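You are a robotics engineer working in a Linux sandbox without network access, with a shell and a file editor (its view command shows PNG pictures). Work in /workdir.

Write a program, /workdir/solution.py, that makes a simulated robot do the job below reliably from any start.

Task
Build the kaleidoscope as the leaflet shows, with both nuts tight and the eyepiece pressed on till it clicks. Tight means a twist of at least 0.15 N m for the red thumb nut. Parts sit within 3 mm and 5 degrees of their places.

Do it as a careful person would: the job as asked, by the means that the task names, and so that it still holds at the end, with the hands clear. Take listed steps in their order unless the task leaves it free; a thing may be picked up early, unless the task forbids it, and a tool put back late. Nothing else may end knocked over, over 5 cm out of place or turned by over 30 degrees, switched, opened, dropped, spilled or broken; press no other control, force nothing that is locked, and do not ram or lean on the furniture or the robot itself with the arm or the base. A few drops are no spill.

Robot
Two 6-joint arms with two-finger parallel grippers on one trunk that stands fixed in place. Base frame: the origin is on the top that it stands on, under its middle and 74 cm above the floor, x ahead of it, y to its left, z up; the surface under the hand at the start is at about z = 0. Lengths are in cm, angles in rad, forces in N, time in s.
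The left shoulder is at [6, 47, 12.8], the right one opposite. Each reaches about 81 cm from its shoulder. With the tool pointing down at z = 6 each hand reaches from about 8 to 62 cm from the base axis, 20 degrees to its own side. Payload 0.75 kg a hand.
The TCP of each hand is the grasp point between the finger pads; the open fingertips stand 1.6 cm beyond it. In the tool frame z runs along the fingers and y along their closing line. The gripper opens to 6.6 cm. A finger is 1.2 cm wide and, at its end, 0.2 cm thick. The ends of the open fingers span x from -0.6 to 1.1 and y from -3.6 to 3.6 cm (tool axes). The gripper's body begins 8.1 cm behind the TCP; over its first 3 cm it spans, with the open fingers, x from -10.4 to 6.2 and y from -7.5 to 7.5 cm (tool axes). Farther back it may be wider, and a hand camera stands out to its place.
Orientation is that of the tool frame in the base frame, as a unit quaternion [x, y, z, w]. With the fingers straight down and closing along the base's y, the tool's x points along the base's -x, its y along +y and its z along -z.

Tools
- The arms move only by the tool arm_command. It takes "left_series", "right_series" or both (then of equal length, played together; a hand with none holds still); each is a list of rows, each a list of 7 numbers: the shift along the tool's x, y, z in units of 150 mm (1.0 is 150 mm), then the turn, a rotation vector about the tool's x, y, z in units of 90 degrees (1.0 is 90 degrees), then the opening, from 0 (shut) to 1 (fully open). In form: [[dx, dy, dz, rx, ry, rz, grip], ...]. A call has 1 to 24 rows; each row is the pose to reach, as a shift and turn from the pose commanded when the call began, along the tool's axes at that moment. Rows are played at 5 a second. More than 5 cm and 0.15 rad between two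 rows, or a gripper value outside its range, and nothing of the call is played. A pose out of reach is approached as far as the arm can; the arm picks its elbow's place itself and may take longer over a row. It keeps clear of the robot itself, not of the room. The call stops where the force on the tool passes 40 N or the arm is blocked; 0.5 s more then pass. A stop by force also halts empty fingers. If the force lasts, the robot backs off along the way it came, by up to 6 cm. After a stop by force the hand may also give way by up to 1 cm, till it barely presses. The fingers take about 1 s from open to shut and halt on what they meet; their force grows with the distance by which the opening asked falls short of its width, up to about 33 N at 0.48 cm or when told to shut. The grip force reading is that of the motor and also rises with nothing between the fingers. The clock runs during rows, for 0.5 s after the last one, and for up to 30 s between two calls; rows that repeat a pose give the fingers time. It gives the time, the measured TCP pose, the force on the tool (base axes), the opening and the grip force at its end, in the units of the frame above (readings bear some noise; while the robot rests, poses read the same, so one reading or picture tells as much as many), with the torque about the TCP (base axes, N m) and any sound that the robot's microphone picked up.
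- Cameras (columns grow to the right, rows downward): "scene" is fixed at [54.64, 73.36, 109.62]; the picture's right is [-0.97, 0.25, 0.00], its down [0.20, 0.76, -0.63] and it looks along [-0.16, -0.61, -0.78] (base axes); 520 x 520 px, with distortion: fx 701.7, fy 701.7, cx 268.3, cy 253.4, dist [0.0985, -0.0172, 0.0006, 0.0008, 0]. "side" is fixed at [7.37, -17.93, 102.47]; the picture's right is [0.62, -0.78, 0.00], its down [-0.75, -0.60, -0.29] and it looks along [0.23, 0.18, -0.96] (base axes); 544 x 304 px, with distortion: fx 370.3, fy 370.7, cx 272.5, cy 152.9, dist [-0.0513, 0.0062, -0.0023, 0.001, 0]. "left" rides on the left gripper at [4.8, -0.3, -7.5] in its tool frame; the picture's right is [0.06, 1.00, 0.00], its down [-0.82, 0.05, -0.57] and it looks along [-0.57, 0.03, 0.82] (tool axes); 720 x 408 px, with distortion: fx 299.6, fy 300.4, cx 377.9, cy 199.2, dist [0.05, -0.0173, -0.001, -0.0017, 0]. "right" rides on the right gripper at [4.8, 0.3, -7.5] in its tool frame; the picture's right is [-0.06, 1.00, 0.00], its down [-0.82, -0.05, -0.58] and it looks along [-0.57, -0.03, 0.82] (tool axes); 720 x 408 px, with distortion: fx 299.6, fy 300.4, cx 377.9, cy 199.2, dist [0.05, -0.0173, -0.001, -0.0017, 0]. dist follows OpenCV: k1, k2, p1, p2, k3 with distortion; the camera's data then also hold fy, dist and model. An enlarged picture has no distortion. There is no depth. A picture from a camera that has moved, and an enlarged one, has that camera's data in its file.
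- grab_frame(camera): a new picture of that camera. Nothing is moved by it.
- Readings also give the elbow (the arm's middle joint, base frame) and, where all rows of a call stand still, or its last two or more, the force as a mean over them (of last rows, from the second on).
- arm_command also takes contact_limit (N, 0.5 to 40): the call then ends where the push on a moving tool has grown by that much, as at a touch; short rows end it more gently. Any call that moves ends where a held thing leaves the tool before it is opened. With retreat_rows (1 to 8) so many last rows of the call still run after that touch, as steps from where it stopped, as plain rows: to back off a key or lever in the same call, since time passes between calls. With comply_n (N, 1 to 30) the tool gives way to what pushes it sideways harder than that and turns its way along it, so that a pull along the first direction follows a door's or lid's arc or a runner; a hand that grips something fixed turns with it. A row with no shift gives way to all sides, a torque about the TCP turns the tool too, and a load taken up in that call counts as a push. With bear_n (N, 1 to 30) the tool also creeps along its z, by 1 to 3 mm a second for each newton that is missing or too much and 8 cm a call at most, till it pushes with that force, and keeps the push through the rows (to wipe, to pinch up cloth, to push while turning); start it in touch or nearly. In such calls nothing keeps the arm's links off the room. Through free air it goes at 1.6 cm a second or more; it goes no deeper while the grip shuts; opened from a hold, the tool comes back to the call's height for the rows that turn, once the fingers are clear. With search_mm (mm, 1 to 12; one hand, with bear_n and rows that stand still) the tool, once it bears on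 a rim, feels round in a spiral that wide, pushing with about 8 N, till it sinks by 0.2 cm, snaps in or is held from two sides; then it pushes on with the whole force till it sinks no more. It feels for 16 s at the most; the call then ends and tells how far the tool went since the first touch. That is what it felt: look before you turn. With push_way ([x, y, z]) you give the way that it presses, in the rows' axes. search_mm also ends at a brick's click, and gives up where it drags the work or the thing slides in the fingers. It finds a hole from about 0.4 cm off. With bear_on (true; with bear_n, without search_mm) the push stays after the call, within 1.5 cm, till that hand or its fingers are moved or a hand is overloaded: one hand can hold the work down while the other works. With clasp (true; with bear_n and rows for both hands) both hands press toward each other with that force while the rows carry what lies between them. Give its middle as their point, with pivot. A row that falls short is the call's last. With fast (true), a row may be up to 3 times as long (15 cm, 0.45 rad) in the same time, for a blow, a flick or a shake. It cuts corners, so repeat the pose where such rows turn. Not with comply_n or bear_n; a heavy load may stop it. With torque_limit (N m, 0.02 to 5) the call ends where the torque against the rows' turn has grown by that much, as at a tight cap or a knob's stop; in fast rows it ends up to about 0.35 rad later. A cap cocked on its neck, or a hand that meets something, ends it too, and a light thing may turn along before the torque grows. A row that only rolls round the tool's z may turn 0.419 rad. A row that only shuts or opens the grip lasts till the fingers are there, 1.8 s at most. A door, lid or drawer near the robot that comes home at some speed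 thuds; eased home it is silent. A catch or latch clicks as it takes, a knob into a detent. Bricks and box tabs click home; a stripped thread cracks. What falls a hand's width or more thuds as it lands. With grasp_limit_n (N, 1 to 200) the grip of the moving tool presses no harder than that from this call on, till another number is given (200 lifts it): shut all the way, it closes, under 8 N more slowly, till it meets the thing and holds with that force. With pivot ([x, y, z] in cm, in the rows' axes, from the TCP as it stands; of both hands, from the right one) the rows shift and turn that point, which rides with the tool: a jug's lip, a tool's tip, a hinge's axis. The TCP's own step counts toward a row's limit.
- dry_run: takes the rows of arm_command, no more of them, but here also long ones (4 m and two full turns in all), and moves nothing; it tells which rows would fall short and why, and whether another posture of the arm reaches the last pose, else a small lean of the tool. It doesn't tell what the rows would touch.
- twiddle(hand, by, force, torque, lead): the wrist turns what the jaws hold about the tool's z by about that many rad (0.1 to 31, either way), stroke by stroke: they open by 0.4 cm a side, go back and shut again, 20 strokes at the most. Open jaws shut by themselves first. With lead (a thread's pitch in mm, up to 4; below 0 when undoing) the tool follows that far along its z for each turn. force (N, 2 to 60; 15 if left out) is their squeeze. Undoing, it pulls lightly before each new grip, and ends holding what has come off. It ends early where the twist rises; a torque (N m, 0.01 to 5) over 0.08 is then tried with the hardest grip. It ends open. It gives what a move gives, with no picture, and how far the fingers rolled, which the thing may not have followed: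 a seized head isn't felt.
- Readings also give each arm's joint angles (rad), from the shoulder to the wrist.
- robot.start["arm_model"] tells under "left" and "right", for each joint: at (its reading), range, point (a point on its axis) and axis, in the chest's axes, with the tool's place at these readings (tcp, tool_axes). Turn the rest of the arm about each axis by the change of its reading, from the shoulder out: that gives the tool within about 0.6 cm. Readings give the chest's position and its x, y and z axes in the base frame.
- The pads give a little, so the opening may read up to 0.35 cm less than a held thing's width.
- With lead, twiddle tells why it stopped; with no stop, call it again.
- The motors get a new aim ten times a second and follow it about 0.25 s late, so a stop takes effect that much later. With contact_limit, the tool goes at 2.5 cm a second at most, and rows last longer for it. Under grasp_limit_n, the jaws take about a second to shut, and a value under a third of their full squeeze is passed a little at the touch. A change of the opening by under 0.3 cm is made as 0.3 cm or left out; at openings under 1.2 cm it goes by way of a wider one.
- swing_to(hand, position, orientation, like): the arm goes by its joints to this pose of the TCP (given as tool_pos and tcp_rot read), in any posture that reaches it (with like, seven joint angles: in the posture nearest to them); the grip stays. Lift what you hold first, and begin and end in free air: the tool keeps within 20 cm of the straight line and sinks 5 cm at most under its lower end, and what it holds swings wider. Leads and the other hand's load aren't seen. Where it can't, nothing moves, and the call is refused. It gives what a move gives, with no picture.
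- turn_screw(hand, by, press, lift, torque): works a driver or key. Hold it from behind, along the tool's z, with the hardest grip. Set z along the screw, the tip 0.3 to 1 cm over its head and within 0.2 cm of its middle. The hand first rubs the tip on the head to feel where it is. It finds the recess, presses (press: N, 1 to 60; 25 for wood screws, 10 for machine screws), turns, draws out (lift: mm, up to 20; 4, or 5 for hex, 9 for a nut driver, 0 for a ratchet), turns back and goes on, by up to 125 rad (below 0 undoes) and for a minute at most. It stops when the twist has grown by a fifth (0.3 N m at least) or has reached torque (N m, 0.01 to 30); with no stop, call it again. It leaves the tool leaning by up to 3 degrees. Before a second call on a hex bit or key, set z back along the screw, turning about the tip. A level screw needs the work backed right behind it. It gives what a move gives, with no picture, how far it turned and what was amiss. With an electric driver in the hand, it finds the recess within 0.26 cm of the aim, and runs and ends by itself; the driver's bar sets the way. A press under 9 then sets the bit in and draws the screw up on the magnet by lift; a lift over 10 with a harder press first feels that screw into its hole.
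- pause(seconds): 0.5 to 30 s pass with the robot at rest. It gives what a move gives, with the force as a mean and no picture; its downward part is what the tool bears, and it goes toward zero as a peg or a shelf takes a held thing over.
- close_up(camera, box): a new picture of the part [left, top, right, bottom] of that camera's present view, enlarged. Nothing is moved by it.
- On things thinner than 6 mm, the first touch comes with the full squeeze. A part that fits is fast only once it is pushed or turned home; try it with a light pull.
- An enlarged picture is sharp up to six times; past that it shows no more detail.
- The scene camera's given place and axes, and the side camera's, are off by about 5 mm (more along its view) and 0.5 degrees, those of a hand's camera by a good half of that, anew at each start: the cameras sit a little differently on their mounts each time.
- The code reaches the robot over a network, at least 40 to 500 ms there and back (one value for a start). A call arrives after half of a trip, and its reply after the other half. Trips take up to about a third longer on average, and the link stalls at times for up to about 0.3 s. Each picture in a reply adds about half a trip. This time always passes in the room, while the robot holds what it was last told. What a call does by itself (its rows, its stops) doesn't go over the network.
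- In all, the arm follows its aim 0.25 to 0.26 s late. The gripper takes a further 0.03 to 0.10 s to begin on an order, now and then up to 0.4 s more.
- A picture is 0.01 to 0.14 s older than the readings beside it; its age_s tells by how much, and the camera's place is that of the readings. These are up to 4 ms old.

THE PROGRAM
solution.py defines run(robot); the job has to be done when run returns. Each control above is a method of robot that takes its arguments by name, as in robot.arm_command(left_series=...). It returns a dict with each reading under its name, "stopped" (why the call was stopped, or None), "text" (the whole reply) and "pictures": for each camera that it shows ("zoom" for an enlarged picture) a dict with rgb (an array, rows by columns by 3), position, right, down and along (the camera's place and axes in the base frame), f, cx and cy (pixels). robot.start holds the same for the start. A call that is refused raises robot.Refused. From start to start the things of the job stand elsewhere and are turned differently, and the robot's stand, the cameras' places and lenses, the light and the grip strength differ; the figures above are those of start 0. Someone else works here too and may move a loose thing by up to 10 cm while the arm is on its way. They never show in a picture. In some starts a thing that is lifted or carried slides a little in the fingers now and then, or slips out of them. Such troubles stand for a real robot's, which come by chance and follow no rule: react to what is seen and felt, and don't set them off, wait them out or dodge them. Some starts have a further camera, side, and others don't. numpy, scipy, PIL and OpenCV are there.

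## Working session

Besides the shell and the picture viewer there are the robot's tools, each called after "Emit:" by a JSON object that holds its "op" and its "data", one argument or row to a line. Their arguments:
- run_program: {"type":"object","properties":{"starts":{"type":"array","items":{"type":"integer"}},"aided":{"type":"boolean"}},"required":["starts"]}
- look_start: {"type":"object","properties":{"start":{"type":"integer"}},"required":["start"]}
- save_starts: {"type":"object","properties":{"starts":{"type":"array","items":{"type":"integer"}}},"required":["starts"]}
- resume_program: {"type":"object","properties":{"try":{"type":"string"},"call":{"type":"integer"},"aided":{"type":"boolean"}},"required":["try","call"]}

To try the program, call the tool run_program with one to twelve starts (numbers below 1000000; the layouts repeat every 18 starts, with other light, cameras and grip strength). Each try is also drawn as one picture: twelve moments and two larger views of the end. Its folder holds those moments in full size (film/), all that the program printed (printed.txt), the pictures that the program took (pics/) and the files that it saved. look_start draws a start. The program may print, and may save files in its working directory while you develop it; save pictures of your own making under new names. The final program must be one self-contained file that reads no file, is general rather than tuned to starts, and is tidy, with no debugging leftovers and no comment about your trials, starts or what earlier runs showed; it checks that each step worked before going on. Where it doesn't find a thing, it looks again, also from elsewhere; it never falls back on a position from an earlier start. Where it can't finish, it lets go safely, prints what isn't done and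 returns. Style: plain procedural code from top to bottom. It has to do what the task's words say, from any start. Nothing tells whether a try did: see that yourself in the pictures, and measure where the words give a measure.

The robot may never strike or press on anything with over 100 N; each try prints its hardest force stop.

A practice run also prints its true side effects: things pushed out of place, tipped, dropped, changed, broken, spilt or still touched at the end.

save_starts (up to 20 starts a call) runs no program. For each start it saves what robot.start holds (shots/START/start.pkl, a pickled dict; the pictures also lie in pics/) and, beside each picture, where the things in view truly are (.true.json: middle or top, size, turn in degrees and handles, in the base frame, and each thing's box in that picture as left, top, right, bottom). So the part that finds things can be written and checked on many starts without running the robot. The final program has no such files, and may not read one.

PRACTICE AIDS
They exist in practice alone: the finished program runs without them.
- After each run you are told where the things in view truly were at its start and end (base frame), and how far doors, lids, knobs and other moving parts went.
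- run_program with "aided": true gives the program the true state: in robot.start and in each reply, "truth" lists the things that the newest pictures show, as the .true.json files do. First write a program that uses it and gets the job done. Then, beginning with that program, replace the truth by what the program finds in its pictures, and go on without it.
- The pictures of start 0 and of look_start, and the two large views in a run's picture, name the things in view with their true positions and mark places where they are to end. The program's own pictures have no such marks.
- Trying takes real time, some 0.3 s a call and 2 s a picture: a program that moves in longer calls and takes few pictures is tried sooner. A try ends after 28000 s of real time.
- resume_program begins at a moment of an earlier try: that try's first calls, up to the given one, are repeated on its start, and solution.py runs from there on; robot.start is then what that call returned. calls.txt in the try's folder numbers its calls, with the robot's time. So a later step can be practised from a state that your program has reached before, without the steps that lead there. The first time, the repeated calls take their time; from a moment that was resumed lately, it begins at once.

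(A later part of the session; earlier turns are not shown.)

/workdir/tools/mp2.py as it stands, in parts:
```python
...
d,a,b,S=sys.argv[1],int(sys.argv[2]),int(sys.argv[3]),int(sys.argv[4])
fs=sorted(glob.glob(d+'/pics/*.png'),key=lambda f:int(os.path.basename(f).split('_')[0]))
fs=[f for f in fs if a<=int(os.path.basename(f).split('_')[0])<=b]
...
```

View /workdir/runs/043_start1025/film.png

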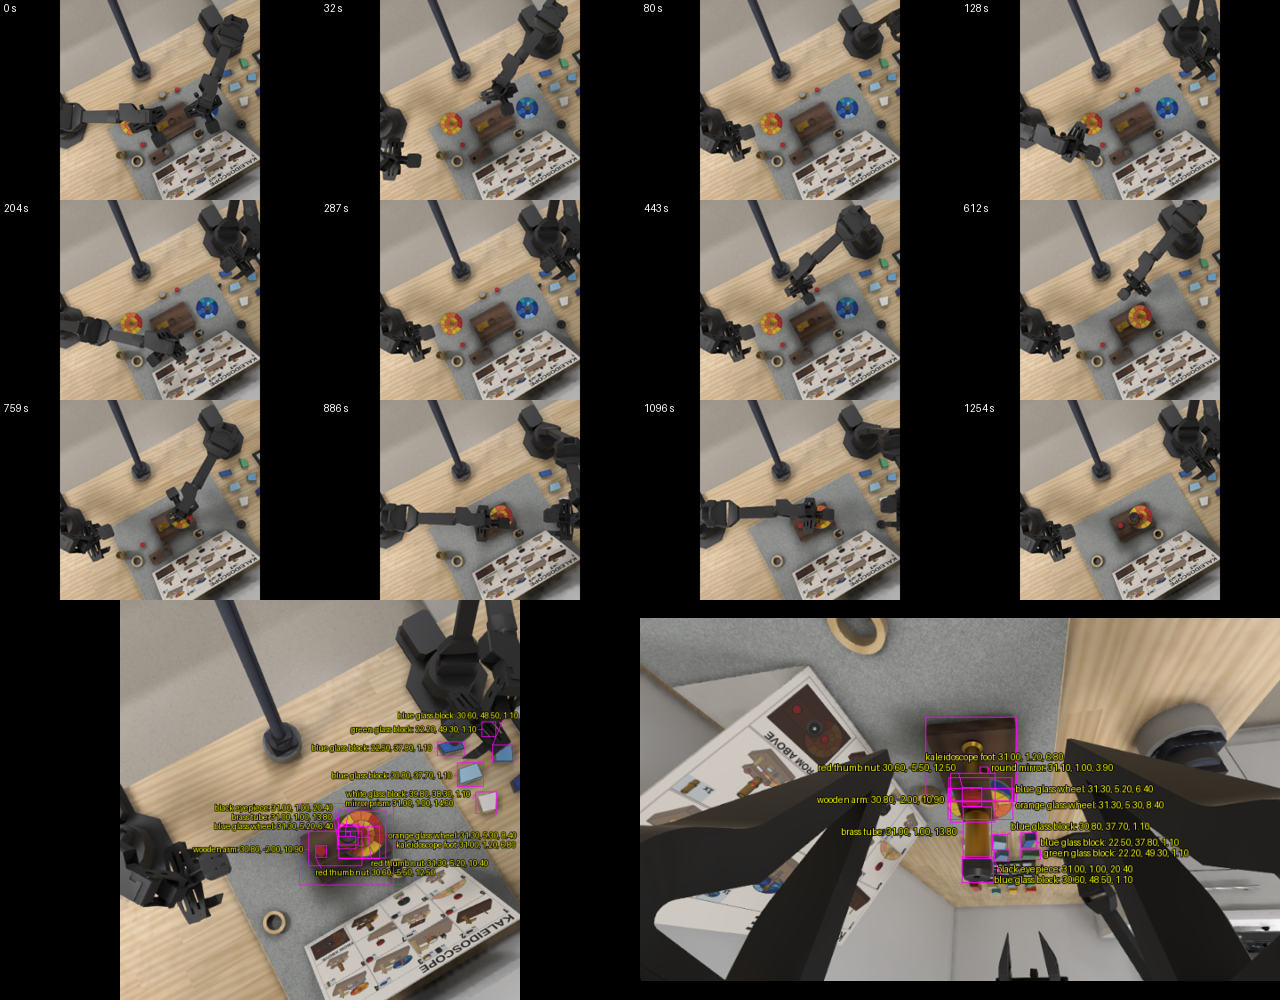

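```bash
cd /workdir && cat > /tmp/chk.py <<'EOF'
import numpy as np, glob
# foot x y yaw | mirror | blue | orange | arm x y yaw | tube | prism | axle nut | post nut | eyepiece
D='''1008 33.3 -7.9 -72 33.3 -8.1 32.0 -4.2 32.0 -4.1 34.3 -10.9 -72 33.3 -8.1 33.3 -8.1 32.0 -4.1 35.4 -14.4 33.3 -8.1
1009 34.6 -3.6 -91 34.6 -3.7 34.7 0.4 34.7 0.4 34.6 -6.8 -91 34.7 -3.8 34.7 -3.8 34.7 0.4 34.5 -10.4 34.7 -3.8
1010 35.4 -3.9 -92 35.4 -4.2 35.6 0.1 35.6 0.0 35.2 -7.2 -92 35.3 -4.2 35.3 -4.1 35.6 0.1 35.1 -10.7 35.3 -4.2
1011 35.1 -9.7 -88 35.1 -10.0 35.0 -5.8 35.0 -5.7 35.2 -12.9 -89 35.1 -9.9 35.2 -9.9 35.0 -5.7 35.3 -16.5 35.1 -9.9
1012 35.2 1.9 -87 35.3 1.7 35.1 5.9 35.1 5.9 35.4 -1.2 -88 35.3 1.7 35.3 1.7 35.0 5.9 35.5 -4.9 35.3 1.7
1013 30.5 0.5 -90 30.5 0.3 30.5 4.5 30.5 4.5 30.5 -2.7 -91 30.5 0.3 30.5 0.3 30.5 4.5 30.4 -6.3 30.5 0.3
1014 29.2 -3.6 -91 29.2 -3.9 29.3 0.3 29.3 0.4 29.1 -6.8 -92 29.3 -3.9 29.3 -3.9 29.3 0.4 29.0 -10.4 29.3 -3.9
1015 29.8 -5.4 115 29.7 -5.1 31.5 -9.0 31.5 -9.0 28.4 -2.4 115 29.7 -5.2 29.7 -5.2 31.5 -9.0 27.0 0.8 29.7 -5.2
1016 35.5 -9.3 -89 35.5 -9.5 35.4 -5.3 35.5 -5.3 35.6 -12.5 -88 35.6 -9.6 35.6 -9.6 35.4 -5.3 35.7 -16.1 35.6 -9.6
1017 30.7 1.0 -94 30.7 0.8 31.0 5.0 31.0 5.0 30.5 -2.2 -94 30.7 0.8 30.7 0.8 31.0 5.0 30.3 -5.8 30.7 0.8
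1018 27.3 -1.3 -90 27.3 -1.5 27.4 2.7 27.3 2.7 27.3 -4.4 -90 27.3 -1.5 27.3 -1.5 27.3 2.7 27.3 -8.1 27.3 -1.5
1019 29.6 0.6 -88 29.5 0.4 29.5 4.6 29.5 4.5 29.6 -2.6 -89 29.6 0.4 29.5 0.4 29.5 4.6 29.7 -6.2 29.6 0.4
1020 30.3 -0.6 -88 30.3 -0.8 30.2 3.4 30.2 3.4 30.5 -3.8 -88 30.3 -0.8 30.3 -0.8 30.2 3.4 30.5 -7.4 30.3 -0.8
1021 30.5 1.0 -92 30.5 0.9 30.6 4.9 30.6 5.0 30.4 -2.2 -92 30.5 0.8 30.5 0.9 30.6 5.0 30.3 -5.8 30.5 0.8
1022 35.3 -5.4 -90 35.3 -5.6 35.3 -1.4 35.3 -1.4 35.4 -8.5 -90 35.4 -5.5 35.3 -5.6 35.3 -1.4 35.4 -12.2 35.4 -5.5
1023 29.8 0.4 -97 29.8 0.1 30.3 4.3 30.3 4.3 29.4 -2.8 -97 29.7 0.1 29.7 0.1 30.3 4.3 28.9 -6.4 29.7 0.1
1024 30.3 -5.0 -89 30.3 -5.3 30.2 -1.0 30.2 -1.0 30.3 -8.2 -89 30.3 -5.2 30.3 -5.3 30.2 -1.0 30.4 -11.8 30.3 -5.2
1025 31.0 1.2 -94 31.1 1.0 31.3 5.2 31.3 5.3 30.8 -2.0 -93 31.0 1.0 31.0 1.0 31.3 5.2 30.6 -5.5 31.0 1.0'''
for l in D.split('\n'):
    v=list(map(float,l.split())); k=int(v[0]); f=np.array(v[1:3]); a=np.radians(v[3]); u=np.array([np.cos(a),np.sin(a)])
    P=np.array(v[4:12]+v[13:]).reshape(-1,2); X=[.2,-4,-4,3.2,.2,.2,-4,6.8,.2]
    calls=[c.split() for c in open(glob.glob(f'/workdir/runs/04[23]_start{k}/calls.txt')[0])]
    t=[float(c[1]) for c in calls if c[3]=='grab_frame']; late=[x for x in t if x>170]
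    print(k,'worst %.1f mm'%(10*np.linalg.norm(P-f-np.outer(X,u),axis=1).max()),'arm %d deg'%(v[12]-v[3]),'whole pictures later:',[round(x) for i,x in enumerate(late) if i==0 or x-late[i-1]>25])
EOF
./py /tmp/chk.py; ls runs/043_start1017/pics | grep -v zoom | grep png | tr '\n' ' '; echo; cat runs/043_start1017/pics/800_zoom.json | head -c 600
```

```text
1008 worst 1.2 mm arm 0 deg whole pictures later: []
1009 worst 1.0 mm arm 0 deg whole pictures later: [902]
1010 worst 1.4 mm arm 0 deg whole pictures later: []
1011 worst 1.1 mm arm -1 deg whole pictures later: [1003]
1012 worst 1.1 mm arm -1 deg whole pictures later: []
1013 worst 1.0 mm arm -1 deg whole pictures later: []
1014 worst 1.4 mm arm -1 deg whole pictures later: [577]
1015 worst 1.2 mm arm 0 deg whole pictures later: [483]
1016 worst 1.4 mm arm 1 deg whole pictures later: [1051]
1017 worst 0.8 mm arm 0 deg whole pictures later: []
1018 worst 1.0 mm arm 0 deg whole pictures later: [416]
1019 worst 1.4 mm arm -1 deg whole pictures later: []
1020 worst 0.9 mm arm 0 deg whole pictures later: []
1021 worst 1.1 mm arm 0 deg whole pictures later: [755]
1022 worst 1.4 mm arm 0 deg whole pictures later: []
1023 worst 1.3 mm arm 0 deg whole pictures later: [761]
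1024 worst 1.0 mm arm 0 deg whole pictures later: []
1025 worst 1.1 mm arm 1 deg whole pictures later: []
000_left.png 000_right.png 000_scene.png 000_side.png 004_left.png 008_right.png 009_scene.png 010_side.png 046_scene.png 047_right.png 048_left.png 049_side.png 052_left.png 054_left.png 058_left.png 065_right.png 068_right.png 070_right.png 074_right.png 078_right.png 
{"position": [27.45, 7.55, 33.69], "right": [0.8679, 0.4918, -0.0693], "down": [0.3702, -0.5475, 0.7504], "along": [0.3311, -0.677, -0.6573], "f": 674.5, "cx": 280.5, "cy": 441.5, "age_s": 0.032}
```

```bash
cd /workdir && cat > /tmp/mm.py <<'EOF'
import glob, cv2, numpy as np, os
def fit(p,S=250):
    im=cv2.imread(p); h,w=im.shape[:2]; s=S/max(h,w); im=cv2.resize(im,(int(w*s),int(h*s)),interpolation=cv2.INTER_AREA)
    o=np.zeros((S,S,3),np.uint8); o[:im.shape[0],:im.shape[1]]=im; cv2.putText(o,os.path.basename(p)[:-4],(3,S-6),0,.45,(0,255,255),1); return o
for part,ks in enumerate(((1009,1011,1014,1015),(1016,1018,1021,1023))):
    rows=[]
    for k in ks:
        d=glob.glob(f'runs/04[23]_start{k}')[0]; F=sorted(glob.glob(d+'/pics/*.png'),key=lambda p:int(os.path.basename(p).split('_')[0]))
        i=[i for i,p in enumerate(F) if 'scene' in os.path.basename(p) and int(os.path.basename(p).split('_')[0])>120][0]
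        z=[p for p in F[:i] if 'zoom' in p][-2:]; after=[p for p in F[i:] if 'zoom' in p][:6]
        ims=[fit(p) for p in z+[F[i]]+after[2:6]]
        cv2.putText(ims[0],str(k),(3,18),0,.6,(0,255,255),2); rows.append(np.hstack(ims))
        calls=[c.split() for c in open(d+'/calls.txt')]; j=[j for j,c in enumerate(calls) if c[3]=='grab_frame' and float(c[1])>170][0]
        print(k,' '.join(c[1]+c[3][0] for c in calls[j-14:j+1]))
    cv2.imwrite(f'view/s{part}.png',np.vstack(rows))
EOF
./py /tmp/mm.py
```

```text
1009 878.4c 883.2a 884.9a 885.0c 885.3c 887.1a 888.0s 890.1a 890.3c 895.1a 896.8a 896.9c 897.2c 901.8a 902.3g
1011 977.6a 978.8a 980.0a 981.2a 982.4a 983.7a 984.9a 986.1a 991.9a 993.2a 995.0a 999.8a 1001.2a 1002.6a 1003.3g
1014 551.8a 551.9c 552.0c 553.4s 558.0a 558.8a 560.0a 563.2a 568.4a 569.4a 569.5c 574.1a 575.1a 576.3a 576.8g
1015 454.3c 456.4a 457.9a 458.0c 458.1c 460.8a 465.4a 466.4a 471.6a 474.2a 474.3c 478.9a 481.5a 482.6a 483.3g
1016 1023.6c 1025.7a 1027.3a 1027.4c 1027.5c 1031.1a 1034.5a 1035.5a 1040.3a 1042.5a 1042.6c 1047.2a 1049.2a 1050.2a 1050.6g
1018 387.3a 388.9a 389.1c 389.2c 390.2s 394.2a 395.4a 398.9a 404.3a 406.9a 407.1c 411.8a 414.4a 415.5a 416.1g
1021 719.7a 721.6a 722.2c 723.0c 728.1a 733.1a 734.3a 735.8a 741.2a 743.9a 744.4c 749.7a 752.2a 753.8a 754.8g
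1023 732.3a 736.2a 737.5a 741.3a 741.5c 743.4a 745.1a 747.0a 750.9a 752.0a 753.9a 754.8s 758.4a 759.9a 760.6g
```

View /workdir/view/s0.png

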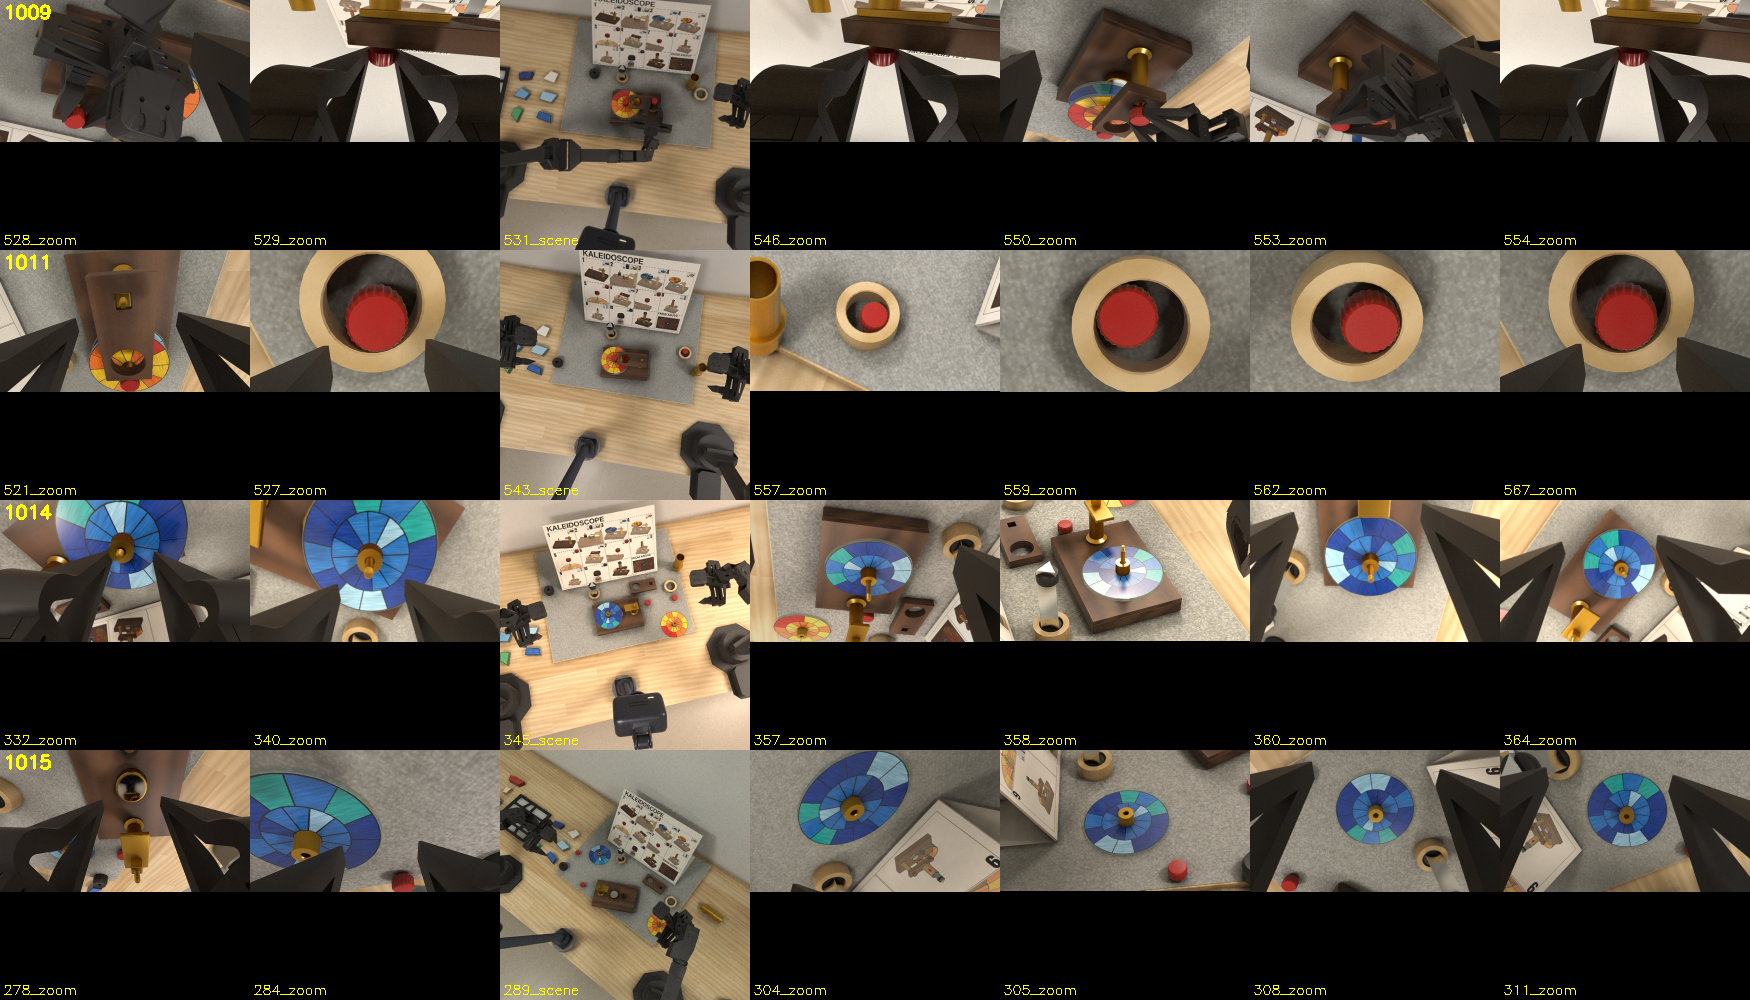

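View /workdir/view/s1.png

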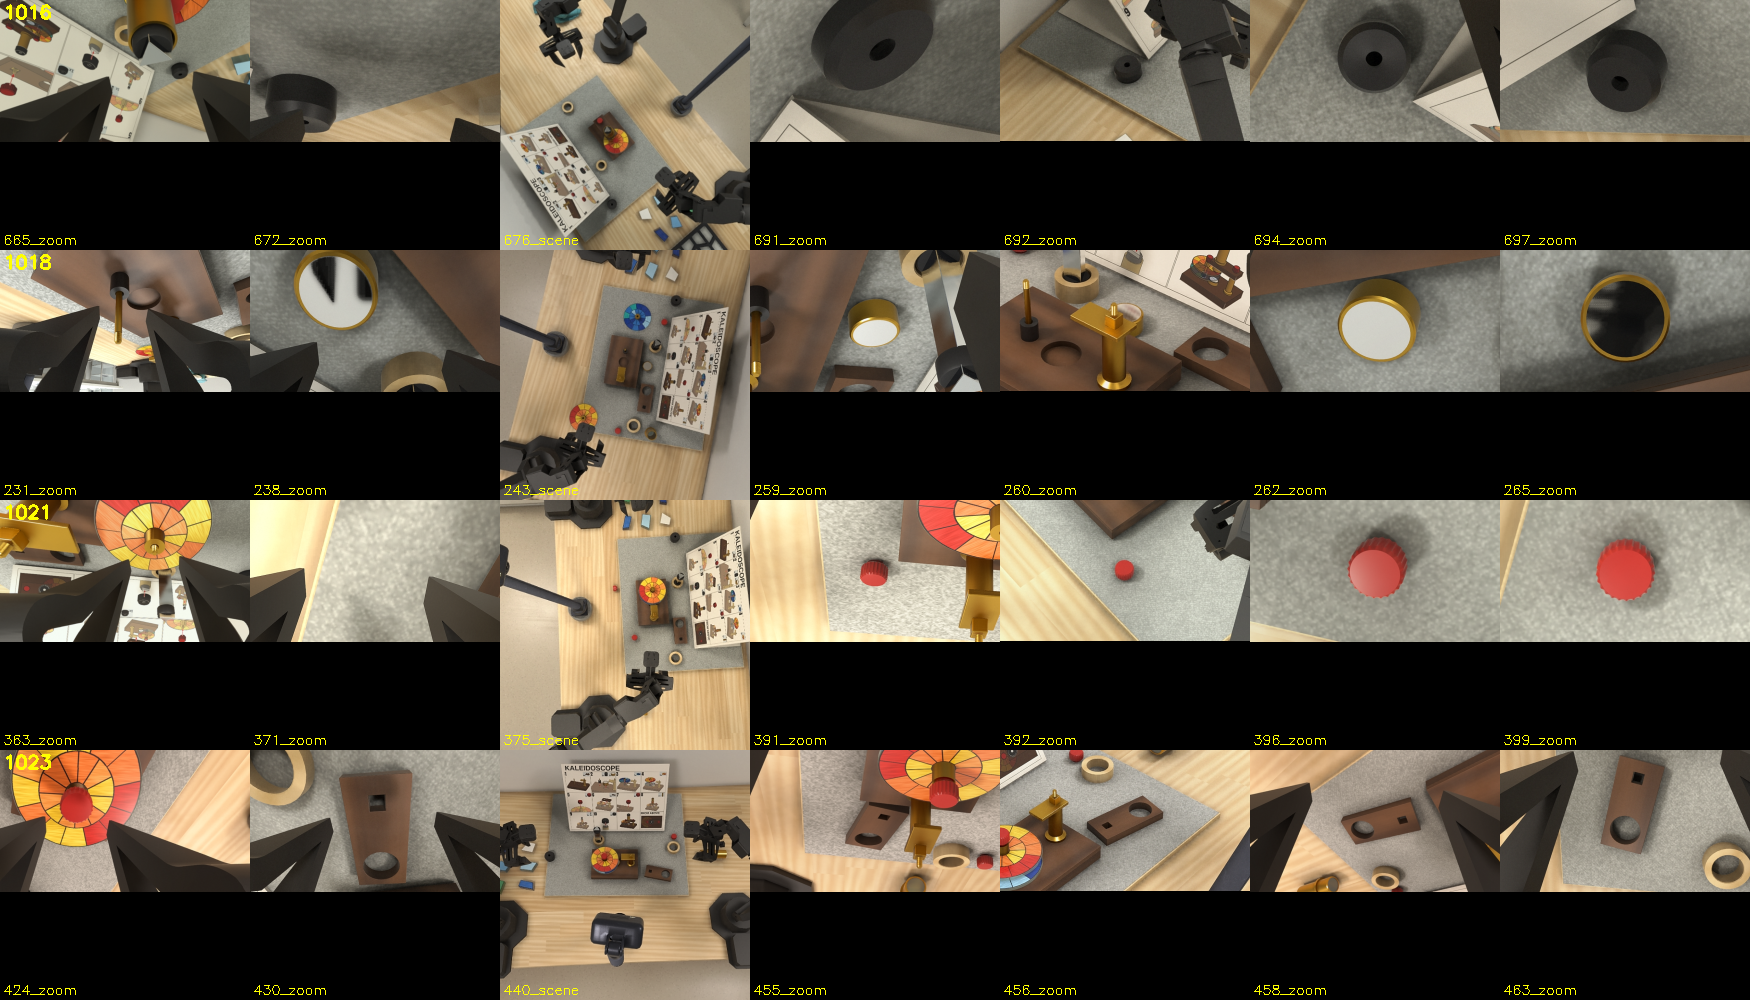

